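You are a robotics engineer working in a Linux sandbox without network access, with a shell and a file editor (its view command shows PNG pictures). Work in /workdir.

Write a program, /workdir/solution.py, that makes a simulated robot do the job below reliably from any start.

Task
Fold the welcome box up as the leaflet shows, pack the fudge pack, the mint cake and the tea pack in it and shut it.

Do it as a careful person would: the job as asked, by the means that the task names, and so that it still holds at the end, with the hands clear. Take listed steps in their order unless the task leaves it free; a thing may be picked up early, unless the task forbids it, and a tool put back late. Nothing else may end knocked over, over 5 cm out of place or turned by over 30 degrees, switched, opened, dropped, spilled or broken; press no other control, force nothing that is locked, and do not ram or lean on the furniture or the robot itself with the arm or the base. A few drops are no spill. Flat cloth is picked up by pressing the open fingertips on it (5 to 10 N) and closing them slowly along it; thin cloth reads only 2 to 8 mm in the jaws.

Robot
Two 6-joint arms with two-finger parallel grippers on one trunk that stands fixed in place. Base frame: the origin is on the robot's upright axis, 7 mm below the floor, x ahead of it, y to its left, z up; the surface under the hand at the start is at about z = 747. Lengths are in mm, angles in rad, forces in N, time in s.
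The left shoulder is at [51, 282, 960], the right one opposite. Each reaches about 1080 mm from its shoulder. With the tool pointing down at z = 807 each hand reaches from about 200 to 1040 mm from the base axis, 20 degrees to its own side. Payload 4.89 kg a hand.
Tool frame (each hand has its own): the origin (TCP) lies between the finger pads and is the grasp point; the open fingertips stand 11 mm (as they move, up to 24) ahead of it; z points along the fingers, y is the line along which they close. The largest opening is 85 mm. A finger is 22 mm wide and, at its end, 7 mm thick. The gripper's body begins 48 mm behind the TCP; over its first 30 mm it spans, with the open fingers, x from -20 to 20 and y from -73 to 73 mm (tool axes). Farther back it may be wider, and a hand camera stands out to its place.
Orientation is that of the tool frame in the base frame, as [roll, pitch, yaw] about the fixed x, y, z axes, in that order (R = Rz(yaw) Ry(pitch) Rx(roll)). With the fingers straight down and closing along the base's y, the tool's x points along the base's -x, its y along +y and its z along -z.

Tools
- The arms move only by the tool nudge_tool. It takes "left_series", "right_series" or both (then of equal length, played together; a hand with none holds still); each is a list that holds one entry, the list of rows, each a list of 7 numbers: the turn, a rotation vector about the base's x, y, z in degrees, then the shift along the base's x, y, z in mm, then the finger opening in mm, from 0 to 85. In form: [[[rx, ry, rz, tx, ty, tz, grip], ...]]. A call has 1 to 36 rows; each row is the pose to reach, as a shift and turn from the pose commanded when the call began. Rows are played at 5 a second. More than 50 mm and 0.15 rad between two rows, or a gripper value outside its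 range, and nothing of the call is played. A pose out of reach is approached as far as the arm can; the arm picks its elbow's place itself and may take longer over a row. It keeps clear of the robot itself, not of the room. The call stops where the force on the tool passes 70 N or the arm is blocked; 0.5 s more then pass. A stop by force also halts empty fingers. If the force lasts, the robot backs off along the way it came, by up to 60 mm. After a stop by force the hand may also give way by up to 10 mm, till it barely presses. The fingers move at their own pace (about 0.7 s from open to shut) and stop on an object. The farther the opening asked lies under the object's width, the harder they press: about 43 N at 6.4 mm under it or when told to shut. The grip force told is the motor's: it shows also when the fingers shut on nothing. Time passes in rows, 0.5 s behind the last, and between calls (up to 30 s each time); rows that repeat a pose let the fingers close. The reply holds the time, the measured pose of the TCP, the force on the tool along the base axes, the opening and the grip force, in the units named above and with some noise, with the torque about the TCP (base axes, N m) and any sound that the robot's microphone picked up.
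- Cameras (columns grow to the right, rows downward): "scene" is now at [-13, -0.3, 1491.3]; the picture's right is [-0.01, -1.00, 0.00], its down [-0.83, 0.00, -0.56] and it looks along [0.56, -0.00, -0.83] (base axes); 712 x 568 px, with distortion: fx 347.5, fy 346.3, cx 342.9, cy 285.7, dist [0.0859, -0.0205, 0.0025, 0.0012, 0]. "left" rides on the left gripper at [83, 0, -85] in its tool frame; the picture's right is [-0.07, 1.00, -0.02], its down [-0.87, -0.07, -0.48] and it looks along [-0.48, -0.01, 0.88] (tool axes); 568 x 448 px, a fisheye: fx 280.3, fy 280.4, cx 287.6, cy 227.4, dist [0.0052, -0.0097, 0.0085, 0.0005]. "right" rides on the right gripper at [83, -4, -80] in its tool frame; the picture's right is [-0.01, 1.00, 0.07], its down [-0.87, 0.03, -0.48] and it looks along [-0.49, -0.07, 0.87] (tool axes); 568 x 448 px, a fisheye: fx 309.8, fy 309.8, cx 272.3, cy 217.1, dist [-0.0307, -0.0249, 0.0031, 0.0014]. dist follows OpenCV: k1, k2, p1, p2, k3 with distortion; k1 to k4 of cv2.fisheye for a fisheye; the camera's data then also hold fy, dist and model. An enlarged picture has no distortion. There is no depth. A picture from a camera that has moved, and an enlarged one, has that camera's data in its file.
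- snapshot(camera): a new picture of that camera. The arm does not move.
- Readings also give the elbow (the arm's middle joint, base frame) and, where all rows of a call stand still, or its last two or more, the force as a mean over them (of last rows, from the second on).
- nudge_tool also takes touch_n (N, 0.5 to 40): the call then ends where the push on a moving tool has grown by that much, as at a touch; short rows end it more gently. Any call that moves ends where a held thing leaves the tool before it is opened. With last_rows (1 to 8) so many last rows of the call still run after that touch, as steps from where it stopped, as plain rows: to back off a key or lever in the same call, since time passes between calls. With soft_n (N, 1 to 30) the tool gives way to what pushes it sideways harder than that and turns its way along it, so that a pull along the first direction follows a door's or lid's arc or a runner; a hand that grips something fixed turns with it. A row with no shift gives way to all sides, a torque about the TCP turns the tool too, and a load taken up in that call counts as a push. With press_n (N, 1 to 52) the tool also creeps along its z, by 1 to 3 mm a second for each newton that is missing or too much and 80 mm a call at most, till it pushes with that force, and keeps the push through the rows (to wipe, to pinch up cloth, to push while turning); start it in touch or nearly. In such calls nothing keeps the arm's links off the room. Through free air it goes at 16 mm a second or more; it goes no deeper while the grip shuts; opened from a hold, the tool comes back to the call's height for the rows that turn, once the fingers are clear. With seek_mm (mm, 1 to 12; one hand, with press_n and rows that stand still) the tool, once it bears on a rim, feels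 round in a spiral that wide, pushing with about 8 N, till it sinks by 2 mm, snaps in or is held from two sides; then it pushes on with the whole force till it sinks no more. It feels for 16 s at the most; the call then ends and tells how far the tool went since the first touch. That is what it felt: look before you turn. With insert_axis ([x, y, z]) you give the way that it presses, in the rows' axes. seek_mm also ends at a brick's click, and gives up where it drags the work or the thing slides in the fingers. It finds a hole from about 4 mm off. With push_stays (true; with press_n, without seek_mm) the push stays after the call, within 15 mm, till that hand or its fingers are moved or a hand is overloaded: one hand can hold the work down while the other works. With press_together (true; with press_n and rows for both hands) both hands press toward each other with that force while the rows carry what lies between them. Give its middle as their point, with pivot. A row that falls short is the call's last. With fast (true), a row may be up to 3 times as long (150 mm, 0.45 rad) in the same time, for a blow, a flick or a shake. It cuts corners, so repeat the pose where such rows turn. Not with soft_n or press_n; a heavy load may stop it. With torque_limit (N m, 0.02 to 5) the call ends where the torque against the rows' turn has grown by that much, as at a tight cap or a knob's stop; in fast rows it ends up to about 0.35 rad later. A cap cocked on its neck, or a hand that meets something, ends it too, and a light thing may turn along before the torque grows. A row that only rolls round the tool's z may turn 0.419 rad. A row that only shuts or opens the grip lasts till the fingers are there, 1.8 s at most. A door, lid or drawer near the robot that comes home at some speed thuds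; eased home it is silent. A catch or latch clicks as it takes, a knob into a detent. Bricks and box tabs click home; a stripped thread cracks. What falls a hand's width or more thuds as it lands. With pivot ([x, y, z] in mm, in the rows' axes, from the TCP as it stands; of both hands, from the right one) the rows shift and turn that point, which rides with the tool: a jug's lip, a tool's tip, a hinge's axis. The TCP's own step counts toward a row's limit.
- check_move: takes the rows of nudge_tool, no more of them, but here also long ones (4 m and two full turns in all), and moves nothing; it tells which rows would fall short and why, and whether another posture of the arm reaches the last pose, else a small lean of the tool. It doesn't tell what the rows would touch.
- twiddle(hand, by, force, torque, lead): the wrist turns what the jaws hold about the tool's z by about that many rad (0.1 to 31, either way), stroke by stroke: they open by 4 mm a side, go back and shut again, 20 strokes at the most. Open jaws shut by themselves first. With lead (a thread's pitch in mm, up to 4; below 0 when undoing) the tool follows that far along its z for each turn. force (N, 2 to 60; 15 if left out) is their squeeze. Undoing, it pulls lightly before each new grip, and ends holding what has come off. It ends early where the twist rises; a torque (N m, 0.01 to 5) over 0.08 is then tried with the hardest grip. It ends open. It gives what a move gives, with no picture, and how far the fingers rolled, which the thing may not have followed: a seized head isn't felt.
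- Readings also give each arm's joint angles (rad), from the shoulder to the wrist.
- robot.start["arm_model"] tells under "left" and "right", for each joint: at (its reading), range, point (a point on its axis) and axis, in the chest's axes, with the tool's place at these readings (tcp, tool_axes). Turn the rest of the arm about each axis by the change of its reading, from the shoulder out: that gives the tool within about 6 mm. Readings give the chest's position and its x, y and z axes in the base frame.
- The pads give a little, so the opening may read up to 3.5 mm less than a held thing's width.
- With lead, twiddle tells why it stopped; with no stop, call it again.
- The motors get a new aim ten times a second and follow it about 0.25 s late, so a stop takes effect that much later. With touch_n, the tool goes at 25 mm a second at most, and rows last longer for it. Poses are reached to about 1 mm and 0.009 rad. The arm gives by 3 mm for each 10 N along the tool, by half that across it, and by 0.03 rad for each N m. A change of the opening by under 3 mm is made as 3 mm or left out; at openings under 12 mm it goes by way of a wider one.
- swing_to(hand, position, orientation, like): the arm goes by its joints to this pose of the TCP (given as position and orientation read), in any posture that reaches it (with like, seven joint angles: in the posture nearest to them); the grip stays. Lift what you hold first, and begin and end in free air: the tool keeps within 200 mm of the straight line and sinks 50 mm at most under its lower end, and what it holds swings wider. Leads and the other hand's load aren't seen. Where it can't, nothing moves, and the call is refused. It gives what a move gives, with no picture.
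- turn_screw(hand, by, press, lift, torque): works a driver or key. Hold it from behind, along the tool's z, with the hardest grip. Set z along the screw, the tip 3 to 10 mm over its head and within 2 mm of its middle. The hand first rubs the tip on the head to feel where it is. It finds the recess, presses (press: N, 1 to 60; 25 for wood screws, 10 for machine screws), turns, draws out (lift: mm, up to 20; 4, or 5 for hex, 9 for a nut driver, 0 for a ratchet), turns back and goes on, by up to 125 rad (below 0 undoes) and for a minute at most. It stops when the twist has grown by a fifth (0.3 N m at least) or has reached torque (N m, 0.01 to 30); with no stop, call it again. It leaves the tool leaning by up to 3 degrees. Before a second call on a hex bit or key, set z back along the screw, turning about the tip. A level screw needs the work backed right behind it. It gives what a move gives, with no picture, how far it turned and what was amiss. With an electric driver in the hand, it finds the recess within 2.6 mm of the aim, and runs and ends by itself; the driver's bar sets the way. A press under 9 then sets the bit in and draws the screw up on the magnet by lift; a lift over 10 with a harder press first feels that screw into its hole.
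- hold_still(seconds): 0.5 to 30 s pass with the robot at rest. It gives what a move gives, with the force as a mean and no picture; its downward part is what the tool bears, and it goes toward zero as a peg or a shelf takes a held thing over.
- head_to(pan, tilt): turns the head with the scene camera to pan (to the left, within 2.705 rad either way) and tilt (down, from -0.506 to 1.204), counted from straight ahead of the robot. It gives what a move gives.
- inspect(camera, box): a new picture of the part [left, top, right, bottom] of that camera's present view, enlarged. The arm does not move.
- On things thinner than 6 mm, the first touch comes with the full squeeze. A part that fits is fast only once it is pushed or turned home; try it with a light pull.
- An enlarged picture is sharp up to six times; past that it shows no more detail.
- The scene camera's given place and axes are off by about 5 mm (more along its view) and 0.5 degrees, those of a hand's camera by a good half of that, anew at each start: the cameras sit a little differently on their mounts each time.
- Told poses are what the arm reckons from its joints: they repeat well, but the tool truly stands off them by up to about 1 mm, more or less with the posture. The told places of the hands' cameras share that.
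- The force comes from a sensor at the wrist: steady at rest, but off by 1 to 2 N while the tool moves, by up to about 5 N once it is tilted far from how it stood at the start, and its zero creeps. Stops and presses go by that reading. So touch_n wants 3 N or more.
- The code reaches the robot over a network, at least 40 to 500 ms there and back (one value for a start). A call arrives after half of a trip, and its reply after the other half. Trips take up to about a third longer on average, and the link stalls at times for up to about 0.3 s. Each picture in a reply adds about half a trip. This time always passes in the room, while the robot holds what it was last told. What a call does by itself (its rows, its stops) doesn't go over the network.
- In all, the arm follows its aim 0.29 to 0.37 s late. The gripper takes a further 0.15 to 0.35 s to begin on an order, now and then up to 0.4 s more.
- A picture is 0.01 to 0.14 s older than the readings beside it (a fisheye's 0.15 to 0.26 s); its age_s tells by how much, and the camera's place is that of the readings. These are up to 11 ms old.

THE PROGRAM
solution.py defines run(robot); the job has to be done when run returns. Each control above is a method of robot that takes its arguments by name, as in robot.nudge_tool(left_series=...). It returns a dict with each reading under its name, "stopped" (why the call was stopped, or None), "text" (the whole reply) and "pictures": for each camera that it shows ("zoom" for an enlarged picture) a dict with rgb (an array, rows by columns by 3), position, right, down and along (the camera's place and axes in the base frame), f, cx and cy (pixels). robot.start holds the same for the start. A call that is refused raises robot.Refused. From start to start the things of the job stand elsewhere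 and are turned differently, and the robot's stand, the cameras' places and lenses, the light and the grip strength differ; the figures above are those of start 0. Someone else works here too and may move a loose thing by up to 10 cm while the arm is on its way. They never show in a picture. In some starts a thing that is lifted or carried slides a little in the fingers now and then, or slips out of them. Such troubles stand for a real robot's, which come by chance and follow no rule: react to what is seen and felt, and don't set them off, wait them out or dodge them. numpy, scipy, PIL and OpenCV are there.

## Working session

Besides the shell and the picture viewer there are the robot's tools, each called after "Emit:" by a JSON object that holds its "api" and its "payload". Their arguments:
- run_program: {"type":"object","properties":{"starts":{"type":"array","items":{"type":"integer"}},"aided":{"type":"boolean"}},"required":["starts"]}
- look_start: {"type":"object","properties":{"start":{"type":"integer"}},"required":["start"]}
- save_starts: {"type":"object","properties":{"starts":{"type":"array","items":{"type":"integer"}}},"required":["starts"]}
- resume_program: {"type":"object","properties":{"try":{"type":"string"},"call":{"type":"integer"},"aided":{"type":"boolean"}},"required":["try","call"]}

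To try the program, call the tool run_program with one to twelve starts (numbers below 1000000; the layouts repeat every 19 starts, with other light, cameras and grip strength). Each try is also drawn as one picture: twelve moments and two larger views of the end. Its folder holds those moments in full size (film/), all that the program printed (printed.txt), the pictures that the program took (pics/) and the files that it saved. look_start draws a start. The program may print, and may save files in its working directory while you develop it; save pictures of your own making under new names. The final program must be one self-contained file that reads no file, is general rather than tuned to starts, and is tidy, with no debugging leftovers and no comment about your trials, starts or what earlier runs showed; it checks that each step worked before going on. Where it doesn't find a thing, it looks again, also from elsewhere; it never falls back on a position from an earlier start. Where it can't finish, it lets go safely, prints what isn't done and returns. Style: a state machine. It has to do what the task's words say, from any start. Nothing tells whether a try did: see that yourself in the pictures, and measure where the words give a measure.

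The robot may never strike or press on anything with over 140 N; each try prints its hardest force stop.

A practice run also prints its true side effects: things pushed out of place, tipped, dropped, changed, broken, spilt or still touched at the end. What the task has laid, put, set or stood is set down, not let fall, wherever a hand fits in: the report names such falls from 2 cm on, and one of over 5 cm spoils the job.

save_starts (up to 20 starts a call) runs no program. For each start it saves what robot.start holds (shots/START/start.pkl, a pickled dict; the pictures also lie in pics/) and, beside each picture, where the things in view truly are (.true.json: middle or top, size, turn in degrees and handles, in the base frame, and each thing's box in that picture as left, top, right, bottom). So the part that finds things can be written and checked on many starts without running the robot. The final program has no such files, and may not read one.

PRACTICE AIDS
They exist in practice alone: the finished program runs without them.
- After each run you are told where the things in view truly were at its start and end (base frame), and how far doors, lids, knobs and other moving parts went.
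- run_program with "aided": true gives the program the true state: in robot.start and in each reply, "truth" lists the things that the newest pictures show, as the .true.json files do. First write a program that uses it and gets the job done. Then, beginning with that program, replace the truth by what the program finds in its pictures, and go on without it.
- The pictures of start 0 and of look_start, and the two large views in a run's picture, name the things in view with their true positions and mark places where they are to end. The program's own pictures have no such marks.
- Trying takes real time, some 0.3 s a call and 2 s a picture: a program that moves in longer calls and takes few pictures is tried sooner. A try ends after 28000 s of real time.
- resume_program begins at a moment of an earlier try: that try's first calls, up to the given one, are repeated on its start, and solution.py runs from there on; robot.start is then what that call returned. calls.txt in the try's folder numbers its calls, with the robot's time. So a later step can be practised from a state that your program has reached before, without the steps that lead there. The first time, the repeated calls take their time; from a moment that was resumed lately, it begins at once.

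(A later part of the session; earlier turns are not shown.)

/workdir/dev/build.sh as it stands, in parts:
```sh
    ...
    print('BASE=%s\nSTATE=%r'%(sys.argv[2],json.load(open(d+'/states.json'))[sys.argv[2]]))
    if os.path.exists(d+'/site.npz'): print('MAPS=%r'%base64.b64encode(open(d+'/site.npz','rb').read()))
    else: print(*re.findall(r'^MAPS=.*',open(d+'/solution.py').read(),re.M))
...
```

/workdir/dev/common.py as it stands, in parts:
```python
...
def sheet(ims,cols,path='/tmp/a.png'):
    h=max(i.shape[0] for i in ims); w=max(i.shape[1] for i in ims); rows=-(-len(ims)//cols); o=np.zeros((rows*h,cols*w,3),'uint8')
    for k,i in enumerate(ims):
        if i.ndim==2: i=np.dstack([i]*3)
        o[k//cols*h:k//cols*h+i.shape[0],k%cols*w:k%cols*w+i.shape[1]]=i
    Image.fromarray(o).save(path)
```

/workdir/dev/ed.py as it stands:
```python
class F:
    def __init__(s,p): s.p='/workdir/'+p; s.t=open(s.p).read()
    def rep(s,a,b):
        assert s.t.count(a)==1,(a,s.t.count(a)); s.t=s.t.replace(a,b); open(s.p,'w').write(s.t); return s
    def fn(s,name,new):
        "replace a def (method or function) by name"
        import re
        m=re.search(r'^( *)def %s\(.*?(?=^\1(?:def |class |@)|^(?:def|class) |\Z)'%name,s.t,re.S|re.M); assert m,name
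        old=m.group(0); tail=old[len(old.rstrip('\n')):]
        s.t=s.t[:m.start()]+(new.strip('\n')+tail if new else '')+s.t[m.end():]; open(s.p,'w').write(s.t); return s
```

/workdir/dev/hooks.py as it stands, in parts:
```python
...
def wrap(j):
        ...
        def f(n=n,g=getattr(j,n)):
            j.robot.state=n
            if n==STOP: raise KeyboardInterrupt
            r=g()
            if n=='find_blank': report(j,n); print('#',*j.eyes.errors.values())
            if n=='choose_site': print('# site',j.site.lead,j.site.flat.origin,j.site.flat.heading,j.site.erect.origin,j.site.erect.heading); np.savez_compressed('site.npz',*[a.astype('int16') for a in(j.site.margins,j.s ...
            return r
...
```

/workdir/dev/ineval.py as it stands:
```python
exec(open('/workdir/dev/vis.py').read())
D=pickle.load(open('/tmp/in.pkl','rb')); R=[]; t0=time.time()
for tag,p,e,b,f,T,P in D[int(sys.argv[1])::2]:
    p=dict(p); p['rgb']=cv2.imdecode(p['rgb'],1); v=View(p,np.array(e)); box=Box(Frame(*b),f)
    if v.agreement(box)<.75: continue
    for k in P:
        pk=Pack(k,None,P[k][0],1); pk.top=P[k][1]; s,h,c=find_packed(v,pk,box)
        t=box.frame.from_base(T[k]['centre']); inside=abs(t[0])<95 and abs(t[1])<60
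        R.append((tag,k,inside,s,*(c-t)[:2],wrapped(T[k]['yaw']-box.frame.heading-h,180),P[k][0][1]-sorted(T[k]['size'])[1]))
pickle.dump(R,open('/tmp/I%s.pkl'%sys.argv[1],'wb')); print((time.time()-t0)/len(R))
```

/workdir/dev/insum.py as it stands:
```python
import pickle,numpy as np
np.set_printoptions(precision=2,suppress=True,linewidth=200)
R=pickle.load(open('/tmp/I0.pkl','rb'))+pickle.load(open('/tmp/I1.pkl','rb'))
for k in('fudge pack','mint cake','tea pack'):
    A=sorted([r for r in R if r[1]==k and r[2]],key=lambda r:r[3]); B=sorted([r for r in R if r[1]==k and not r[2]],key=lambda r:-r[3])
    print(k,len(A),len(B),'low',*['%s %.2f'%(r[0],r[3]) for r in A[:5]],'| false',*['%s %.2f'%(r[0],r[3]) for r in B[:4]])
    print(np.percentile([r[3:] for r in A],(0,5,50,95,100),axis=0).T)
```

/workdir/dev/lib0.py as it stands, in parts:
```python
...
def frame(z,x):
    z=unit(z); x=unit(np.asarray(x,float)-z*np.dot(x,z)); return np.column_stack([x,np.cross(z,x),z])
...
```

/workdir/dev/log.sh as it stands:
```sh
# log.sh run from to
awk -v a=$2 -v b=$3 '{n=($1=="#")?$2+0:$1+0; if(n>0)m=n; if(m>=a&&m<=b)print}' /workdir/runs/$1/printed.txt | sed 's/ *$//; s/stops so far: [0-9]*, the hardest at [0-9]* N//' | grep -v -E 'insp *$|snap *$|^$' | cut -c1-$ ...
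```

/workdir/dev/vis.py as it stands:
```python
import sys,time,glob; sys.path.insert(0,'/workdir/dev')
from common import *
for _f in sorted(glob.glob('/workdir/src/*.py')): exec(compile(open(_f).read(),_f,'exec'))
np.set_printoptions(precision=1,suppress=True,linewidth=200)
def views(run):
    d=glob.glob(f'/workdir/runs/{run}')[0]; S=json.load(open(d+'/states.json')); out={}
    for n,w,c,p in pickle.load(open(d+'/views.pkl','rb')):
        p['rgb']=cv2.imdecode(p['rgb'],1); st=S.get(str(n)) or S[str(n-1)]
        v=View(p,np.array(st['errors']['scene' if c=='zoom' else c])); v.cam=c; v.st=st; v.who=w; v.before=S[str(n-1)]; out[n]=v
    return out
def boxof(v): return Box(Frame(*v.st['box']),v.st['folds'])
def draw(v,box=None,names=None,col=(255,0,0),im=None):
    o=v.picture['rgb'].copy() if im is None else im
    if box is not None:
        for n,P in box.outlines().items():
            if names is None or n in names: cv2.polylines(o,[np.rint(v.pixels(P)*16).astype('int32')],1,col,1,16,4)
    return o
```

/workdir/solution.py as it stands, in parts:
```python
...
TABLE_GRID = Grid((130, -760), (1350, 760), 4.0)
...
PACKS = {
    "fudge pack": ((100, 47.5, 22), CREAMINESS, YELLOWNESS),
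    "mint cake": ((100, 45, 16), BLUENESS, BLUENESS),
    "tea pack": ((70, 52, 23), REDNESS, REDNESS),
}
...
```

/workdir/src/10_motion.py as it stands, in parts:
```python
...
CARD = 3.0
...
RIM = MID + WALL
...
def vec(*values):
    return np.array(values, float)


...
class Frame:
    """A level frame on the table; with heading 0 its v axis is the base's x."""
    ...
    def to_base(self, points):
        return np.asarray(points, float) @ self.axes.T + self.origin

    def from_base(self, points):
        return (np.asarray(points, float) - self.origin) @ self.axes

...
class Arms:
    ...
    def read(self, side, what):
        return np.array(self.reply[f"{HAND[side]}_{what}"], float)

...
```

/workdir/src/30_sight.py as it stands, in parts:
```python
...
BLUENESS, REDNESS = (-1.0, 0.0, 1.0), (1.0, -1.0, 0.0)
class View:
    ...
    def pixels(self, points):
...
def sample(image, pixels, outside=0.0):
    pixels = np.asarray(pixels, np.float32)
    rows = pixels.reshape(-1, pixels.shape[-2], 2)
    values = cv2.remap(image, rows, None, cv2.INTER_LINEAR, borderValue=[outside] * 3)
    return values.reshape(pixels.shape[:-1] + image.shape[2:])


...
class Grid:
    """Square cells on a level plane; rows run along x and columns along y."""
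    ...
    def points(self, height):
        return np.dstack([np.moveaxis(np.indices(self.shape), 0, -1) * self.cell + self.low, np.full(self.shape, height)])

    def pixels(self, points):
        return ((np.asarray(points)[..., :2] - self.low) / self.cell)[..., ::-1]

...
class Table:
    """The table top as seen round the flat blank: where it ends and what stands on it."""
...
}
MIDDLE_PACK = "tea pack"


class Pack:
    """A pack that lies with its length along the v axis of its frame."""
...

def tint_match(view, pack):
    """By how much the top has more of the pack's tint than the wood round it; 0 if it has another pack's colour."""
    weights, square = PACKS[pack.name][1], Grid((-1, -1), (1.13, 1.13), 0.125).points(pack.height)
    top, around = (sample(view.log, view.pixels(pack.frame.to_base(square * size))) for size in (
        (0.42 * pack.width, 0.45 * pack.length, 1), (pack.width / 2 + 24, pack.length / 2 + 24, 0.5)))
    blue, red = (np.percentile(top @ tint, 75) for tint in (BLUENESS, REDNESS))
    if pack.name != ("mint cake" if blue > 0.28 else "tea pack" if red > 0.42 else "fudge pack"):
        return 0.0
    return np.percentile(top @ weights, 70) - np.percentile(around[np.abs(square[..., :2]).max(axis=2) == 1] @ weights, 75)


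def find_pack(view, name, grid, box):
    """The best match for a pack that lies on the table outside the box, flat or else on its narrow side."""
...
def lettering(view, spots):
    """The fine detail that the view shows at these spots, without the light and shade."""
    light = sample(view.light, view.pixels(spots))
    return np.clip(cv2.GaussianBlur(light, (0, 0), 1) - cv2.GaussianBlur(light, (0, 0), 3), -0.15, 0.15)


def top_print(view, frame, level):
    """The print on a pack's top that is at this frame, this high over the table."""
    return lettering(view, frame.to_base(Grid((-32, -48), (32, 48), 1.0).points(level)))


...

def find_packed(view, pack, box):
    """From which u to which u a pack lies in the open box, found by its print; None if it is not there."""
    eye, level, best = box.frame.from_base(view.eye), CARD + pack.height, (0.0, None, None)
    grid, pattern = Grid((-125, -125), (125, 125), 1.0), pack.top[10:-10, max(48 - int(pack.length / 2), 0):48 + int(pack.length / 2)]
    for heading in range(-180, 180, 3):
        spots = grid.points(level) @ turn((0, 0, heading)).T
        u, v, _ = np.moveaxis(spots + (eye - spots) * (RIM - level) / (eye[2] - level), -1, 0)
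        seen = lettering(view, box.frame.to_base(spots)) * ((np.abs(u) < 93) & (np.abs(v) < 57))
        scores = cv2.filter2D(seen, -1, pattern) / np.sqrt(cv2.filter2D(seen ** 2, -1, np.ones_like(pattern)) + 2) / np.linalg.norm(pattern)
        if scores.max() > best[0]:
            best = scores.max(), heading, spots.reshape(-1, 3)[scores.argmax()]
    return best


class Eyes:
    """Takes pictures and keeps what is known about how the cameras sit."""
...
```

```bash
cd /workdir && python3 - <<'E'
exec(open('dev/ed.py').read())
F('src/30_sight.py').fn('find_packed','''def find_packed(view, pack, box):
    """From which u to which u a pack lies in the open box, found by its print; None if it is not there."""
    grid, level, best = Grid((-110, -110), (110, 110), 1.0), CARD + pack.height, (0.0, None, None)
    spots, eye = grid.points(level), box.frame.from_base(view.eye)
    u, v, _ = np.moveaxis(spots + (eye - spots) * (RIM - level) / (eye[2] - level), -1, 0)
    seen = lettering(view, box.frame.to_base(spots)) * ((np.abs(u) < 93) & (np.abs(v) < 57))
    inside = np.all(np.abs(PRINT_GRID.points(0)[..., :2]) < vec(pack.width, pack.length) / 2 - 4, axis=2)
    for heading in range(-180, 180, 2):
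        pattern = ndimage.rotate(pack.top * inside, heading, order=1)
        energy = cv2.filter2D(seen ** 2, -1, np.float32(pattern != 0))
        scores = cv2.filter2D(seen, -1, pattern) / np.sqrt(energy + 5) / np.linalg.norm(pattern)
        if scores.max() > best[0]:
            best = scores.max(), heading, spots.reshape(-1, 3)[scores.argmax()]
    return best
''').rep("frame.to_base(Grid((-32, -48), (32, 48), 1.0).points(level))","frame.to_base(PRINT_GRID.points(level))").rep('''MIDDLE_PACK = "tea pack"
''','''MIDDLE_PACK = "tea pack"
PRINT_GRID = Grid((-32, -48), (33, 49), 1.0)
''')
E
python3 dev/ineval.py 0 & python3 dev/ineval.py 1; wait; python3 dev/insum.py
```

```text
fudge pack 131 32 low 62_3:344 0.55 63_6:241 0.57 69_6:239 0.62 64_0:252 0.65 64_0:262 0.65 | false 69_6:218 0.47 63_6:216 0.47 68_9:204 0.43 62_6:218 0.42
[[ 0.55  0.66  0.78  0.84  0.86]
 [-2.28 -1.51  0.25  1.41  1.83]
 [-2.9  -2.29 -0.53  1.75  4.82]
 [-2.18 -1.25 -0.01  1.52  2.14]
 [-4.87 -1.53 -0.13  0.85  1.04]]
mint cake 79 81 low 64_7:298 0.45 62_3:269 0.47 69_14:299 0.49 63_3:255 0.50 64_7:265 0.50 | false 64_7:225 0.54 64_7:193 0.54 64_7:215 0.53 63_3:217 0.42
[[ 0.45  0.5   0.68  0.82  0.87]
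 [-1.3  -1.06  0.25  1.59 64.68]
 [-1.73 -1.53 -0.48  0.89 27.9 ]
 [-2.19 -1.81  0.08  2.   85.72]
 [-1.98 -0.62  0.13  0.74  1.37]]
tea pack 22 139 low 64_14:357 0.59 69_14:330 0.60 64_7:298 0.70 63_12:346 0.72 68_7:271 0.72 | false 68_15:295 0.47 63_3:255 0.46 68_15:285 0.45 62_3:269 0.45
[[ 0.59  0.6   0.8   0.87  0.89]
 [-1.68 -1.48  0.11  1.05  1.2 ]
 [-1.99 -1.59 -0.22  1.53  2.71]
 [-2.47 -0.59  0.05  1.03  1.47]
 [-1.61 -1.18 -0.4   0.64  0.77]]Traceback (most recent call last):
Traceback (most recent call last):
  File "/workdir/dev/ineval.py", line 7, in <module>
    pk=Pack(k,None,P[k][0],1); pk.top=P[k][1]; s,h,c=find_packed(v,pk,box)
                                                     ~~~~~~~~~~~^^^^^^^^^^
  File "/workdir/src/30_sight.py", line 357, in find_packed
    pattern = ndimage.rotate(pack.top * inside, heading, order=1)
                             ~~~~~~~~~^~~~~~~~
ValueError: operands could not be broadcast together with shapes (64,96) (65,97) 
  File "/workdir/dev/ineval.py", line 7, in <module>
    pk=Pack(k,None,P[k][0],1); pk.top=P[k][1]; s,h,c=find_packed(v,pk,box)
                                                     ~~~~~~~~~~~^^^^^^^^^^
  File "/workdir/src/30_sight.py", line 357, in find_packed
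    pattern = ndimage.rotate(pack.top * inside, heading, order=1)
                             ~~~~~~~~~^~~~~~~~
ValueError: operands could not be broadcast together with shapes (64,96) (65,97) 
```

```bash
cd /workdir && sed -i 's/PRINT_GRID = Grid((-32, -48), (33, 49), 1.0)/PRINT_GRID = Grid((-32, -48), (32, 48), 1.0)/' src/30_sight.py; python3 dev/ineval.py 0 & python3 dev/ineval.py 1; wait; python3 dev/insum.py
```

```text
0.9598923154886333
0.9826282199027607
fudge pack 131 32 low 63_6:241 0.60 69_6:239 0.63 62_3:344 0.64 63_6:275 0.66 63_6:310 0.66 | false 63_6:216 0.42 62_6:218 0.42 68_9:204 0.40 69_6:218 0.39
[[ 0.6   0.69  0.79  0.84  0.85]
 [-2.35 -1.82  0.06  1.16  1.54]
 [-2.9  -2.29 -0.51  1.84  4.82]
 [-2.11 -1.25 -0.19  1.28  1.78]
 [-4.87 -1.53 -0.13  0.85  1.04]]
mint cake 79 81 low 64_14:327 0.57 64_14:357 0.62 64_14:337 0.62 62_3:269 0.64 69_14:299 0.64 | false 63_3:217 0.43 63_3:196 0.42 64_5:229 0.42 63_6:251 0.41
[[ 0.57  0.64  0.78  0.86  0.87]
 [-2.27 -1.63 -0.15  1.22  2.31]
 [-1.93 -1.53 -0.49  0.86  1.45]
 [-2.28 -1.22  0.05  1.09  2.05]
 [-1.98 -0.62  0.13  0.74  1.37]]
tea pack 22 139 low 69_14:330 0.64 64_14:357 0.68 64_7:298 0.69 63_6:310 0.72 68_7:271 0.73 | false 63_17:293 0.46 69_18:290 0.46 68_18:265 0.46 68_15:295 0.46
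[[ 0.64  0.68  0.8   0.87  0.89]
 [-1.68 -1.48  0.11  1.05  1.2 ]
 [-1.99 -1.6  -0.71  1.53  2.71]
 [-2.27 -2.1   0.05  0.98  1.04]
 [-1.61 -1.18 -0.4   0.64  0.77]]
```

```bash
cd /workdir && python3 - <<'E'
exec(open('dev/ed.py').read())
F('src/30_sight.py').rep('''    seen = lettering(view, box.frame.to_base(spots)) * ((np.abs(u) < 93) & (np.abs(v) < 57))
''','''    colours = cv2.blur(sample(view.log, view.pixels(box.frame.to_base(spots))), (15, 15))
    likely = (np.abs(u) < 93) & (np.abs(v) < 57) & (name_by_colour(colours @ BLUENESS, colours @ REDNESS) == pack.name)
    seen = lettering(view, box.frame.to_base(spots)) * likely
''').rep('''    blue, red = (np.percentile(top @ tint, 75) for tint in (BLUENESS, REDNESS))
    if pack.name != ("mint cake" if blue > 0.28 else "tea pack" if red > 0.42 else "fudge pack"):
''','''    if pack.name != name_by_colour(*(np.percentile(top @ tint, 75) for tint in (BLUENESS, REDNESS))):
''').rep('''def tint_match(''','''def name_by_colour(blueness, redness):
    return np.select([blueness > 0.28, redness > 0.42], ["mint cake", "tea pack"], "fudge pack")


def tint_match(''').rep("CARD + pack.height, (0.0, None, None)","CARD + pack.height, (-1.0, None, None)")
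E
python3 dev/ineval.py 0 & python3 dev/ineval.py 1; wait; python3 dev/insum.py | grep low
```

```text
0.9863080691499829
0.9797343246240184
fudge pack 131 32 low 63_6:241 0.60 69_6:239 0.63 62_3:344 0.64 63_6:275 0.66 63_6:310 0.66 | false 63_6:216 0.42 62_6:218 0.42 68_9:204 0.40 69_6:218 0.39
mint cake 79 81 low 64_14:327 0.57 64_14:357 0.62 64_14:337 0.62 62_3:269 0.64 69_14:299 0.65 | false 62_1:297 0.00 62_10:247 0.00 62_12:255 0.00 62_3:240 0.00
tea pack 22 139 low 69_14:330 0.64 64_14:357 0.68 64_7:298 0.69 68_7:271 0.72 63_6:310 0.72 | false 62_1:297 0.00 62_10:247 0.00 62_12:255 0.00 62_12:284 0.00
```

```bash
cd /workdir && python3 - <<'E'
exec(open('dev/ed.py').read())
F('src/30_sight.py').rep('''    for heading in range(-180, 180, 2):
        pattern = ndimage.rotate(pack.top * inside, heading, order=1)''','''    letters = (pack.top - ndimage.uniform_filter1d(pack.top, 21, axis=1)) * inside
    for heading in range(-180, 180, 2):
        pattern = ndimage.rotate(letters, heading, order=1)''')
E
python3 dev/ineval.py 0 & python3 dev/ineval.py 1; wait; python3 dev/insum.py
```

```text
0.9927364840052435
0.9933056772491078
fudge pack 131 32 low 63_6:241 0.43 63_6:310 0.43 63_6:275 0.44 63_6:251 0.44 63_6:285 0.44 | false 62_6:218 0.30 63_6:216 0.30 68_11:214 0.28 69_6:218 0.27
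[[ 0.43  0.57  0.66  0.71  0.73]
 [-2.35 -1.79  0.15  1.06  1.54]
 [-2.9  -2.29 -0.51  1.84  4.82]
 [-2.11 -1.25 -0.26  1.14  1.78]
 [-4.87 -1.53 -0.13  0.85  1.04]]
mint cake 79 81 low 62_3:269 0.39 62_3:279 0.40 64_14:327 0.41 63_3:265 0.42 63_3:255 0.43 | false 62_1:297 0.00 62_10:247 0.00 62_12:255 0.00 62_3:240 0.00
[[ 0.39  0.43  0.52  0.56  0.59]
 [-2.27 -1.63 -0.13  1.49  2.31]
 [-1.93 -1.53 -0.49  0.86  1.45]
 [-2.28 -1.26  0.04  0.99  1.51]
 [-1.98 -0.62  0.13  0.74  1.37]]
tea pack 22 139 low 64_14:357 0.47 69_14:330 0.47 64_5:291 0.57 69_18:321 0.59 64_7:298 0.59 | false 62_1:297 0.00 62_10:247 0.00 62_12:255 0.00 62_12:284 0.00
[[ 0.47  0.47  0.61  0.66  0.66]
 [-1.68 -1.48 -0.12  1.05  1.2 ]
 [-1.99 -1.6  -0.71  1.53  2.71]
 [-2.27 -2.12 -0.01  1.03  2.05]
 [-1.61 -1.18 -0.4   0.64  0.77]]
```

```bash
cd /workdir && python3 - <<'E'
exec(open('dev/ed.py').read())
F('src/30_sight.py').rep('''        energy = cv2.filter2D(seen ** 2, -1, np.float32(pattern != 0))
        scores = cv2.filter2D(seen, -1, pattern) / np.sqrt(energy + 5) / np.linalg.norm(pattern)
''','''        scores = cv2.filter2D(seen, -1, pattern) / np.abs(pattern).sum()
''').rep("return np.clip(cv2.GaussianBlur(light, (0, 0), 1) - cv2.GaussianBlur(light, (0, 0), 3), -0.15, 0.15)","return np.clip((cv2.GaussianBlur(light, (0, 0), 1) - cv2.GaussianBlur(light, (0, 0), 3)) / 0.15, -1, 1)")
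E
python3 dev/ineval.py 0 & python3 dev/ineval.py 1; wait; python3 dev/insum.py
```

```text
0.5595565920548815
0.5592119036388005
fudge pack 131 32 low 62_3:344 0.49 69_14:330 0.51 69_14:251 0.53 63_1:248 0.54 69_14:299 0.54 | false 62_6:218 0.24 63_6:216 0.19 69_6:218 0.18 64_0:200 0.16
[[ 0.49  0.55  0.62  0.71  0.76]
 [-2.78 -1.88 -0.08  1.16  1.54]
 [-2.9  -2.29 -0.47  1.84  4.82]
 [-2.11 -1.48 -0.19  1.4   2.02]
 [-4.87 -1.53 -0.13  0.85  1.04]]
mint cake 79 81 low 64_14:327 0.40 69_18:290 0.42 62_3:269 0.43 64_14:357 0.44 69_18:300 0.44 | false 62_1:297 0.00 62_10:247 0.00 62_12:255 0.00 62_3:240 0.00
[[ 0.4   0.44  0.6   0.68  0.71]
 [-2.27 -1.63 -0.15  1.22  2.31]
 [-1.93 -1.53 -0.45  0.86  1.45]
 [-2.28 -1.22  0.05  1.02  1.51]
 [-1.98 -0.62  0.13  0.74  1.37]]
tea pack 22 139 low 64_14:357 0.46 69_14:330 0.47 64_5:291 0.65 64_7:298 0.70 69_4:324 0.72 | false 62_1:297 0.00 62_10:247 0.00 62_12:255 0.00 62_12:284 0.00
[[ 0.46  0.48  0.75  0.81  0.82]
 [-1.99 -1.67 -0.34  1.05  1.2 ]
 [-1.99 -1.59 -0.48  1.53  2.71]
 [-2.27 -2.17  0.07  2.51  2.81]
 [-1.61 -1.18 -0.4   0.64  0.77]]
```

```bash
cd /workdir && cat src/10_motion.py; sed -n 1,110p src/50_folding.py; grep -n "def push_pack" -A42 src/50_folding.py
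```

```text
import itertools
import re
from collections import Counter
from contextlib import contextmanager

import cv2
import numpy as np
from scipy import ndimage, optimize
from scipy.spatial.transform import Rotation

# The box's own frame has u to the right, v from the front wall to the lid and
# w up from the table, with its origin under the middle of the floor.
LEFT, RIGHT = -1, 1
HAND = {LEFT: "left", RIGHT: "right"}
TOOL_DOWN = np.diag([-1.0, 1.0, -1.0])
PAD_HALF_WIDTH = 11.0
MM_PER_N = 0.36

CARD = 3.0
MID = CARD / 2
HALF_U, HALF_V, WALL = 103.0, 64.0, 63.0
EAR_U, WING_U = 100.0, 92.0
SIDE_LENGTH, LID, FLAP = 130.5, 124.5, 57.0
RIM = MID + WALL


class StepFailed(Exception):
    """A step did not come out as it should."""


def vec(*values):
    return np.array(values, float)


def cos(degrees):
    return np.cos(np.radians(degrees))


def sin(degrees):
    return np.sin(np.radians(degrees))


def turn(rotvec_degrees):
    return Rotation.from_rotvec(rotvec_degrees, degrees=True).as_matrix()


def steps(first, last, step):
    """Evenly spaced values from first to last, at most step apart."""
    return np.linspace(first, last, int(np.ceil(abs(last - first) / step)) + 1)


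def tip_reach(gap):
    """How far the fingertips stand ahead of the TCP at this opening."""
    return np.sqrt(57.5 ** 2 - (gap / 2 - 5.5) ** 2) - 33.0


def tool_axes(pose):
    return turn([pose[3], pose[4], 0]) @ turn([0, 0, pose[5]]) @ TOOL_DOWN


def tcp_of(pose):
    return pose[:3] - tool_axes(pose)[:, 2] * tip_reach(pose[6])


def pose_of(tips, axes, gap):
    tilt = Rotation.align_vectors([axes[:, 2]], [[0, 0, -1]])[0]
    spun = tilt.as_matrix().T @ axes @ TOOL_DOWN
    return vec(*tips, *tilt.as_rotvec(degrees=True)[:2], np.degrees(np.arctan2(spun[1, 0], spun[0, 0])), gap)


def rest_pose(side, table):
    return vec(420, -side * 400, table + 300, 0, 0, side * 45, 0)


class Frame:
    """A level frame on the table; with heading 0 its v axis is the base's x."""

    def __init__(self, x, y, z, heading):
        self.origin = vec(x, y, z)
        self.heading = heading
        self.axes = turn([0, 0, heading - 90])

    def to_base(self, points):
        return np.asarray(points, float) @ self.axes.T + self.origin

    def from_base(self, points):
        return (np.asarray(points, float) - self.origin) @ self.axes

    def pose(self, u, v, w, lean=0.0, pitch=0.0, spin=0.0, gap=0.0):
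        """A hand pose: the wrist leans to +u by lean and to -v by pitch.

        With no spin the jaws close along u and the camera is on the -v side.
        """
        tilt = self.axes @ vec(pitch, lean, 0)
        return vec(*self.to_base([u, v, w]), tilt[0], tilt[1], self.heading + spin, gap)

    def swung(self, pose, pivot, rotvec):
        """The pose turned about a pivot; the pivot and the turn are in this frame."""
        rotation, centre = turn(self.axes @ np.asarray(rotvec, float)), self.to_base(pivot)
        return pose_of(centre + rotation @ (pose[:3] - centre), rotation @ tool_axes(pose), pose[6])


class Arms:
    """Moves the hands through poses [fingertips x y z, tilt x y, spin, gap]."""

    def __init__(self, robot):
        self.robot = robot
        self.reply = robot.start
        self.carrying = False
        self.aim = {side: self.measured(side) for side in HAND}

    def read(self, side, what):
        return np.array(self.reply[f"{HAND[side]}_{what}"], float)

    def measured(self, side):
        axes = Rotation.from_euler("xyz", self.read(side, "orientation")).as_matrix()
        gap = float(np.clip(self.read(side, "finger_gap"), 0, 85))
        return pose_of(self.read(side, "position") + axes[:, 2] * tip_reach(gap), axes, gap)

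    def move(self, side, *poses, **options):
        return self.move_both({side: list(poses)}, **options)

    def move_both(self, paths, speed=220.0, **options):
        """Plays the paths together. Returns True if a touch ended them."""
        rows, restarts = self._rows(paths, speed), 0
        while rows:
            batch = rows[:36]
            series = {f"{HAND[side]}_series": [[self._row(side, row[side]) for row in batch]] for side in paths}
            self.reply = self.robot.nudge_tool(**series, **options)
            stopped = self.reply["stopped"] or ("out of reach" in self.reply["text"] and "a pose is out of reach")
            if not stopped:
                self.aim.update(batch[-1])
                rows = rows[36:]
                continue
            touched = "touch_n" in options and "as was asked" in stopped
            unloaded = "left the tool" in stopped and not self.carrying and restarts < 6
            told = re.search(r"row (\d+)", self.reply["text"])
            row = min(int(told.group(1)), len(batch)) if told else len(batch)
            self._take_stop(batch if touched else batch[:row], touched, keep_holding=touched or unloaded)
            if touched:
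                return True
            if not unloaded:
                raise StepFailed(stopped)
            rows, restarts = rows[row - 1:], restarts + 1
        return False

    def _take_stop(self, batch, touched, keep_holding):
        """A stop relaxes both arms; one that was leaning on the work leans again."""
        before = dict(self.aim)
        for side in HAND:
            line = [before[side]] + [row[side] for row in batch if side in row]
            on_line = touched and len(line) > 1
            self.aim[side] = self._nearest(side, line) if on_line else vec(*self.measured(side)[:6], line[-1][6])
        for side in set(HAND) - set(batch[0]):
            if keep_holding and np.linalg.norm((before[side] - self.aim[side])[:3]) > 3:
                self.move(side, before[side], speed=40)

    def shift(self, side, offset, **options):
        return self.move(side, self.shifted(side, offset), **options)

    def shifted(self, side, offset):
        return self.aim[side] + vec(*offset, 0, 0, 0, 0)

    def grip(self, side, gap):
        pose = vec(*self.aim[side][:6], gap)
        self.move(side, *[pose] * 6)
        return float(self.read(side, "finger_gap"))

    def can_reach(self, side, poses):
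        rows = [self._row(side, pose) for pose in poses]
        return "every row is in reach" in self.robot.check_move(**{f"{HAND[side]}_series": [rows]})["text"]

    def wait(self, seconds):
        self.reply = self.robot.hold_still(seconds=seconds)

    def _rows(self, paths, speed):
        rows, here = [], {side: self.aim[side] for side in paths}
        for index in range(max(map(len, paths.values()))):
            there = {side: path[min(index, len(path) - 1)] for side, path in paths.items()}
            count = 1
            for side in paths:
                change = there[side] - here[side]
                angle = np.hypot(np.hypot(*change[3:5]), change[5]) + 0.4 * min(np.hypot(*change[3:5]), abs(change[5]))
                count = max(count, int(np.ceil(max(np.linalg.norm(change[:3]) * 5 / speed, angle / 8.4))))
            for k in range(1, count + 1):
                rows.append({side: here[side] + (there[side] - here[side]) * k / count for side in paths})
            here = there
        return rows

    def _row(self, side, pose):
        start = self.aim[side]
        rotation = Rotation.from_matrix(tool_axes(pose) @ tool_axes(start).T).as_rotvec(degrees=True)
        return [float(x) for x in (*rotation, *(tcp_of(pose) - tcp_of(start)), np.clip(pose[6], 0, 85))]

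    def _nearest(self, side, line):
        """The pose on the commanded line at which the hand has stopped."""
        tips, options = self.measured(side)[:3], []
        for a, b in zip(line, line[1:]):
            way = (b - a)[:3]
            options.append(a + (b - a) * np.clip((tips - a[:3]) @ way / (way @ way + 1e-9), 0, 1))
        return min(options, key=lambda pose: np.linalg.norm(pose[:3] - tips))
WING_SLANT, WING_CHORD, SIDE_CHORD = 20.3, 172.0, 123.5


class Folding:
    """The hands' moves on a box that stands at a known place."""

    def __init__(self, arms, box, confirm_place):
        self.arms, self.box, self.confirm_place = arms, box, confirm_place

    def place(self, side):
        return self.box.from_base(self.arms.measured(side)[:3])

    def over(self, side, pose, height):
        """A path that rises, crosses at this height and sinks to the pose."""
        level = self.box.origin[2] + height
        up, across = self.arms.aim[side].copy(), pose.copy()
        up[2], across[2] = max(up[2], level), max(pose[2], level)
        return [up, across, pose]

    def travel(self, goals, height):
        self.arms.move_both({side: self.over(side, pose, height) for side, pose in goals.items()})

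    def approach(self, paths):
        """Brings the hands close, gently over the last leg, and sees that the box is still in its place."""
        self.arms.move_both({side: path[:-1] for side, path in paths.items()})
        if self.arms.move_both({side: path[-1:] for side, path in paths.items()}, touch_n=7):
            raise StepFailed("a hand met something on its way")
        self.confirm_place()

    def reach_for(self, goals, height=90.0):
        self.approach({side: self.over(side, pose, height) for side, pose in goals.items()})

    def withdraw(self, height=95.0):
        """Lifts both hands and takes them out of the head camera's view."""
        paths = {}
        for side in HAND:
            u, v, w = self.box.from_base(self.arms.aim[side][:3])
            up = self.arms.shifted(side, (0, 0, max(height - w, 0)))
            out = up + vec(*self.box.axes @ vec(side * 225 - u, max(-60 - v, 0), 0), 0, 0, 0, 0) * (side * u < 225)
            paths[side] = [up, out, rest_pose(side, self.box.origin[2])]
        self.arms.move_both(paths)

    def slide(self, track, span, twist):
        """Presses two fingertips on the flat card and takes it through the frames of the track."""
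        def fingers(frame, side, height):
            return Frame(*frame.origin, frame.heading + twist).pose(side * span, 0, height, lean=side * 20, spin=side * 60)

        arms, way = self.arms, track[-1].origin - self.box.origin
        lag = np.clip(track[-1].heading - self.box.heading, -220 / span, 220 / span)
        beyond = Frame(*track[-1].origin + 2 * way / max(np.linalg.norm(way), 2), track[-1].heading + lag)
        self.reach_for({side: fingers(self.box, side, 20) for side in HAND}, 60)
        for side in HAND:
            if not arms.shift(side, (0, 0, -25), touch_n=4):
                raise StepFailed("no card under the hand")
        height = {side: arms.aim[side][2] - self.box.origin[2] - 18 * MM_PER_N for side in HAND}
        arms.move_both({side: [fingers(frame, side, height[side]) for frame in [self.box, self.box, *track, beyond]] for side in HAND}, speed=60)
        arms.move_both({side: [fingers(beyond, side, 25)] for side in HAND}, speed=80)
        self.box = Frame(*beyond.origin, 0)
        self.withdraw()

    def bear_down(self, side, newtons):
        """Lowers a hovering hand onto what is under it and leans on that."""
        if not self.arms.shift(side, (0, 0, -25), touch_n=4):
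            raise StepFailed("nothing to hold down under the hand")
        self.arms.shift(side, (0, 0, -newtons * MM_PER_N), speed=40)

    def land(self, side):
        """Sets hovering fingertips on the table; returns their height."""
        depth = self.box.from_base(self.arms.aim[side][:3])[2] + 3
        if self.arms.shift(side, (0, 0, -depth), touch_n=4):
            return self.place(side)[2] - 1.0
        return 0.3

    def on_floor(self, side, height=16.0):
        return self.box.pose(side * 30, -5, height, lean=side * 15, pitch=6, spin=side * 90)

    def on_side_wall(self, side):
        return self.box.pose(side * 140, -5, 20, lean=side * 35, spin=side * 90)

    def hold_for_front_wall(self):
        self.reach_for({LEFT: self.box.pose(0, 45, 20, lean=-40, spin=-90), RIGHT: self.box.pose(0, -143, 10, gap=30)})

    def pry_front_wall(self):
        arms, pose = self.arms, self.box.pose
        ground = self.land(RIGHT)
        self.bear_down(LEFT, 36)

        def edge(angle, bite):
            return pose(0, -HALF_V - PAD_HALF_WIDTH - (WALL - bite) * cos(angle) - MID * sin(angle),
                        ground + (WALL - bite) * sin(angle) + MID * (1 - cos(angle)), gap=30)

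        hold = arms.aim[LEFT]
        brace = arms.shifted(LEFT, self.box.axes @ vec(0, -7, 0))
        arms.move_both({RIGHT: [edge(0, 0), edge(0, 8), edge(0, 8)], LEFT: [hold, brace]}, speed=25)
        arms.move(RIGHT, *[edge(a, np.interp(a, [20, 50], [8.5, 4])) for a in steps(2.5, 50, 2.5)])
        arms.move_both({RIGHT: [edge(50, 0), edge(45, -10), pose(0, -143, 40)], LEFT: [(hold + brace) / 2]}, speed=60)

    def stand_front_wall(self, overfold):
        arms, pose = self.arms, self.box.pose
        path = [pose(24, -142, 4)]
        for angle in steps(20, overfold, 8):
            reach = WALL if angle < 90 else 48
            height = max(4, WALL * sin(angle) - 15) if angle < 90 else MID + 48 * sin(angle) - MID * cos(angle)
            path.append(pose(24, -HALF_V - PAD_HALF_WIDTH - reach * cos(angle) - MID * sin(angle), height))
        arms.move(RIGHT, *path)
        arms.wait(9)
        arms.move(RIGHT, *path[-2:5:-2], pose(24, -125, 50))

    def pry_lid(self, side=RIGHT):
        arms, pose = self.arms, self.box.pose
293:    def push_pack(self, side, start, end):
294-        """A finger slides a pack to this side's wall while the other hand steadies the box."""
295-        def finger(u, w):
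296-            return self.box.pose(u, 2, w, pitch=12)
297-
298-        arms = self.arms
299-        self.approach({side: [finger(side * 225, 130), finger(start, 100), finger(start, 60)],
300-                       -side: [self.beside_box(-side), *self.over(-side, self.on_rim(-side), 100)[1:]]})
301-        self.bear_down(-side, 14)
302-        if arms.move(side, finger(start, 10), touch_n=4):
303-            raise StepFailed("no room for a finger beside the pack")
304-        arms.move(side, finger(end, 10), touch_n=7)
305-        arms.move(side, finger(self.place(side)[0] - side * 10, 14), finger(0, 95))
306-        self.withdraw()
307-
308-    def drag_pack(self, side, u, v, end_u, lean=0.0, pitch=0.0):
309-        """A fingertip on a pack's top draws it along."""
310-        def finger(at_u, w):
311-            return self.box.pose(at_u, v, w, lean=lean, pitch=pitch, spin=side * 90)
312-
313-        arms = self.arms
314-        self.approach({side: [finger(side * 240, 150), finger(u, 100), finger(u, 75)]})
315-        if not arms.move(side, finger(u, 10), touch_n=3.5):
316-            raise StepFailed("no pack under the finger")
317-        level = self.box.from_base(arms.aim[side][:3])[2] - 4 * MM_PER_N
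318-        arms.move(side, finger(u, level), finger(end_u, level), finger(end_u, level + 15), speed=60)
319-        self.withdraw()
320-
321-    def on_flap(self, side, fold, gap=0.0, rise=0.0):
322-        start = self.box.pose(side * 10, HALF_V + 3, RIM + LID + 20 + rise, spin=side * 90, gap=gap)
323-        return self.box.swung(start, (0, HALF_V + 3, RIM + LID), (fold, 0, 0))
324-
325-    def on_wing(self, side, fold, lid, gap=0.0, back=0.0):
326-        start = self.box.pose(side * (WING_U + 45 + back * sin(13)), HALF_V, RIM + 83 + back * cos(13), lean=side * 13, spin=side * 90, gap=gap)
327-        folded = self.box.swung(start, (side * WING_U, HALF_V, 0), (0, 0, -side * fold))
328-        return self.box.swung(folded, (0, HALF_V, RIM), (lid, 0, 0))
329-
330-    def check_pinch(self, *sides):
331-        if not all(1.5 < self.arms.read(side, "finger_gap") < 6 for side in sides):
332-            raise StepFailed("the jaws have not got the card")
333-
334-    def crease_flap(self, side=RIGHT):
335-        arms = self.arms
```

```bash
cd /workdir && sh dev/log.sh 069_start14 258 285 150 | head -40; cat > /tmp/p.py <<'E'
exec(open('/workdir/dev/vis.py').read())
ims=[]
for r,ns in(('069_start6',(243,250)),('069_start18',(231,))):
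    V=views(r)
    for n in ns: ims.append(V[n].picture['rgb'][:448,:600])
sheet(ims,3)
E
python3 /tmp/p.py
```

```text
258 639s scan head
260 641s scan head
263 645s scan head
265 650s peek l(-248,70,289.5) F(-0,0,1)  left hand out of reach, approached as far as the arm can: row 14 (row 14: joint 3 at its end (1 is at the sh
Trouble with packing the fudge pack, the mint cake and the tea pack: a pose is out of reach
266 654s withdraw l(-444,-437,299.5) F(1,1,0) r(316,-186,300.1) F(-0,0,-0)
# 267 fill_box 0.2s err(0.6,1.2,1.1) 0.4 a0.99 Linner92/96 Rinner92/96
#    f [ 5. 44.] [25.9  1.2 14.6]
268 660s approach l(-104,-11,100.2) F(1,0,0) r(-12,2,100.6) F(0,0,0)
269 662s approach l(-104,-10,81.8) F(2,-0,-0) r(-12,2,60.9) F(0,-0,0)
271 664s bear_down l(-104,-10,64.6) F(2,1,0)
272 666s bear_down l(-104,-10,64.4) F(2,-2,10)
273 669s push_pack r(-13,2,10.2) F(0,0,0)
274 672s push_pack r(23,2,10.0) F(-1,-0,0) f@679,-216,746,-19,t0
275 673s push_pack r(-1,2,94.8) F(-0,0,-0)
276 678s withdraw l(-442,-438,299.2) F(0,0,-0) r(316,-186,299.1) F(0,1,-0)
# 277 fill_box 0.3s err(1.5,1.7,1.1) 0.3 a0.98 Linner92/96 Rinner92/96
#    f [42. 85.] [60.3  2.2 14.6]
283 686s line_up l(-489,-61,94.8) F(0,-0,-0)
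#    seen m 91x42 off 3.1 [ 0.1 -0.9  8.6]
285 689s line_up l(-519,-107,28.3) F(0,-0,1)
```

View /tmp/a.png

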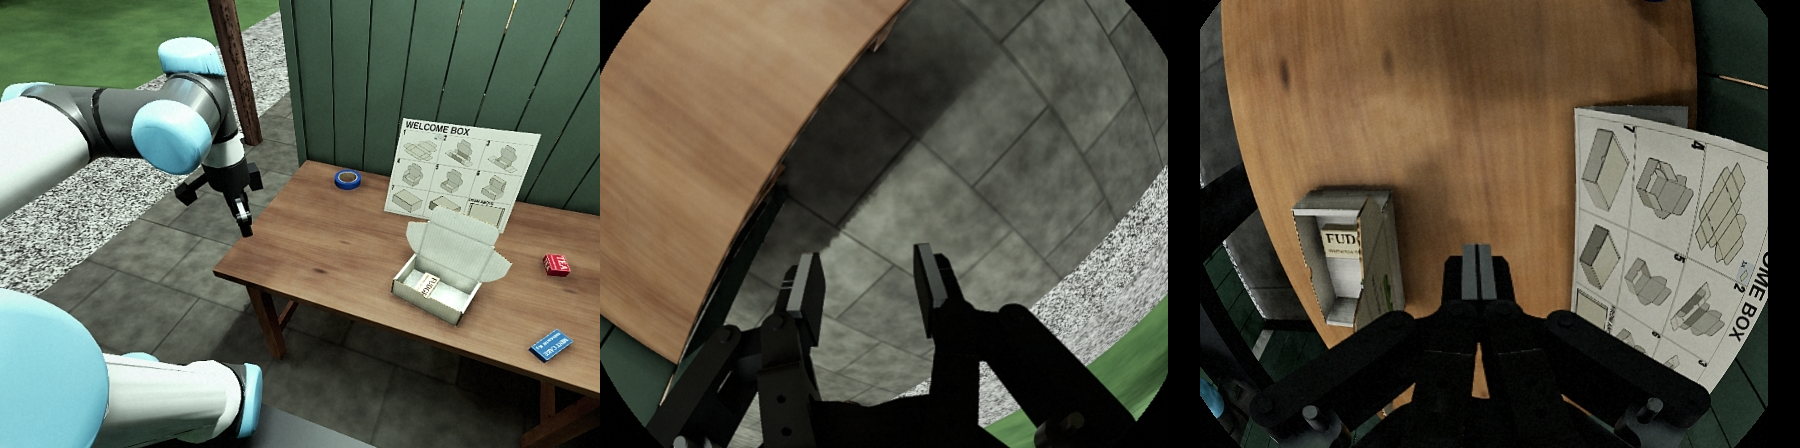

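```bash
cd /workdir && cat src/40_site.py; cat > dev/tables.py <<'E'
exec(open('/workdir/dev/vis.py').read())
import os
ims=[]
for d in sorted(glob.glob('/workdir/runs/'+sys.argv[1])):
    if not os.path.exists(d+'/site.npz'): continue
    r=d.split('/')[-1]; V=views(r); v=[v for v in V.values() if v.cam=='scene' and v.before['state']=='choose_site'][-1]; box=boxof(v)
    T=v.st['T']; packs=[Pack(k,Frame(*T[k]['centre'][:2],box.frame.origin[2],T[k]['yaw']),PACKS[k][0],1) for k in PACKS if k in T] or [p for k in PACKS if (p:=find_pack(v,k,Grid((230, -680), (1080, 680), 2.5),box))]
    t=Table(v,box,packs); im=sample(v.picture['rgb'],v.pixels(TABLE_GRID.points(t.height))).copy()
    im[np.abs(t.insets)<4.1]=(255,0,0); im[np.abs(t.clearances)<4.1]=(0,0,255); im=np.ascontiguousarray(im[::-1,::-1]); cv2.putText(im,r,(2,12),0,.45,(255,255,0)); ims.append(im)
sheet(ims,4)
E
python3 dev/tables.py '06[89]*'
```

```text
def from_shoulder(side, points):
    return np.linalg.norm(np.asarray(points)[..., :2] - (60, -side * 420), axis=-1)


def wrapped(degrees, period=360):
    return (degrees + period / 2) % period - period / 2


class Site:
    """Where on the table the box is folded, and which hand leads.

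    The long flat blank has to fit between the table's edge and what stands behind it.
    Once the lid is up, the box can go to where both hands reach all round it.
    """

    def __init__(self, table, blank, packs):
        self.table = table
        spots = np.array([(x, y, heading) for x in range(370, 720, 5) for y in range(-200, 201, 20) for heading in range(-18, 19, 3)], float)

        def effort(frame):
            way, turned = np.linalg.norm(spots[:, :2] - frame.origin[:2], axis=1), np.abs(wrapped(spots[:, 2] - frame.heading))
            return 0.01 * way + 0.02 * turned + 0.025 * np.abs(spots[:, 2])

        def crowding(*oblongs):
            count = 0
            for pack in packs:
                (x, y), heading = np.moveaxis(pack.outline()[:, :2] - spots[:, None, :2], -1, 0), spots[:, 2:]
                u, v = x * sin(heading) - y * cos(heading), x * cos(heading) + y * sin(heading)
                count += np.any([(np.abs(u) < half) & (v > -145) & (v < end) for half, end in oblongs], axis=(0, 2))
            return 0.8 * count

        def worth(room):
            return np.minimum(room, 0.2 * room)

        def best(scores):
            x, y, heading = spots[scores.argmax()]
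            return Frame(x, y, blank.origin[2], heading)

        erect = {side: worth(self.room_erect(spots, side)) for side in HAND}
        flat = {side: worth(self.room_flat(spots, side)) + 0.5 * np.maximum(erect[side], -1) - effort(blank) - crowding((250, 140), (165, 320))
                for side in HAND}
        self.lead = RIGHT if flat[RIGHT].max() > flat[LEFT].max() - 1 else LEFT
        self.flat = best(flat[self.lead])
        self.erect = best(erect[self.lead] - effort(self.flat) - crowding((275, 148), (205, 280)))
        swept = [outline for frame in self.track(blank, self.flat) for outline in Box(frame).outlines().values()]
        worked = self.erect.to_base([(-262, -135, 0), (262, -135, 0), (262, 135, 0), (-262, 135, 0)])
        hidden = self.erect.to_base([(-215, 135, 0), (215, 135, 0), (195, 270, 0), (130, 380, 0), (-130, 380, 0), (-195, 270, 0)])
        pried = self.flat.to_base([(self.lead * u, v, 0) for u, v in ((80, 220), (150, 220), (150, 285), (80, 285))])
        self.margins = -TABLE_GRID.depth(TABLE_GRID.covered([*swept, worked, hidden, pried]))

    @staticmethod
    def spread(spots, points):
        """Points of the box's frame in the base frame, for each of the spots [x, y, heading]."""
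        (u, v), (x, y, heading) = np.array(points, float).T, spots.T[..., None]
        return np.stack([x + u * sin(heading) + v * cos(heading), y - u * cos(heading) + v * sin(heading)], -1)

    def room_flat(self, spots, lead):
        def at(*points):
            return self.spread(spots, points)

        far_end = [(side * u, v) for side in HAND for u, v in ((25, 309), (75, 308), (87, 295), (146, 226), (236, 60))]
        return np.minimum(np.hstack([
            self.table.clearance(at(*far_end)) - 16,
            self.table.inset(at((0, -143), (-150, -105), (150, -105), (-270, -10), (270, -10))),
            0.3 * (830 - from_shoulder(lead, at((lead * 150, 225)))),
            0.3 * (from_shoulder(-lead, at((-lead * 255, -160))) - 265)]).min(axis=1), 10)

    def room_erect(self, spots, lead):
        def at(*points):
            return self.spread(spots, points)

        return np.minimum(0.3 * np.hstack([
            self.table.clearance(at(*[(u, v) for u in (-200, -100, 0, 100, 200) for v in (60, 150)])) - 25,
            self.table.inset(at((0, -100), (-270, -20), (270, -20))) - 20,
            830 - from_shoulder(lead, at((lead * 150, 225))),
            at((-88, -307), (88, -307))[..., 0] - 226,
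            *[from_shoulder(side, at((side * 361, -112), (side * 88, -307))) - (290, 330) for side in HAND]]).min(axis=1), 10)

    def track(self, start, goal):
        """Frames that take the flat blank to the goal, clear of what stands behind it."""
        way, turned, frames = goal.origin - start.origin, wrapped(goal.heading - start.heading), []
        for share in np.linspace(0, 1, int(max(np.linalg.norm(way) / 20, abs(turned) / 5)) + 2):
            blank = Box(Frame(*start.origin + way * share, start.heading + turned * share))
            rim = blank.edges(blank.frame.origin)[:, 0]
            clear = [back for back in range(0, 100, 3) if self.table.clearance(rim - (back, 0, 0)).min() > 12]
            frames.append(blank.moved(-clear[0] if clear and 0 < share < 1 else 0, 0, 0).frame)
        return frames

    def hand_for(self, pack):
        """The hand on the pack's side of the box; for a pack in line with the box, the nearer one."""
        u = self.erect.from_base(pack.frame.origin)[0]
        return RIGHT if (u if abs(u) > 150 else -pack.frame.origin[1]) > 0 else LEFT

    def is_in_the_way(self, pack):
        return sample(self.margins, TABLE_GRID.pixels([*pack.outline(), pack.frame.origin])).min() < 8

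    def place_aside(self, pack, side, others):
        """The nearest spot out of the way where this hand can pick the pack up again."""
        spots = TABLE_GRID.points(pack.frame.origin[2])
        reach = from_shoulder(side, spots)
        room = np.min([self.margins - 76, self.table.insets - 100, self.table.clearances - 130, reach - 380, 830 - reach,
                       spots[..., 0] - 340, 560 - np.abs(spots[..., 1]), side * self.erect.from_base(spots)[..., 0] - 250,
                       *[np.linalg.norm(spots - other.frame.origin, axis=2) - 125 for other in others]], axis=0)
        score = np.minimum(room, 0) - 0.05 * np.linalg.norm(spots - pack.frame.origin, axis=2)
        return spots.reshape(-1, 3)[score.argmax()]
```

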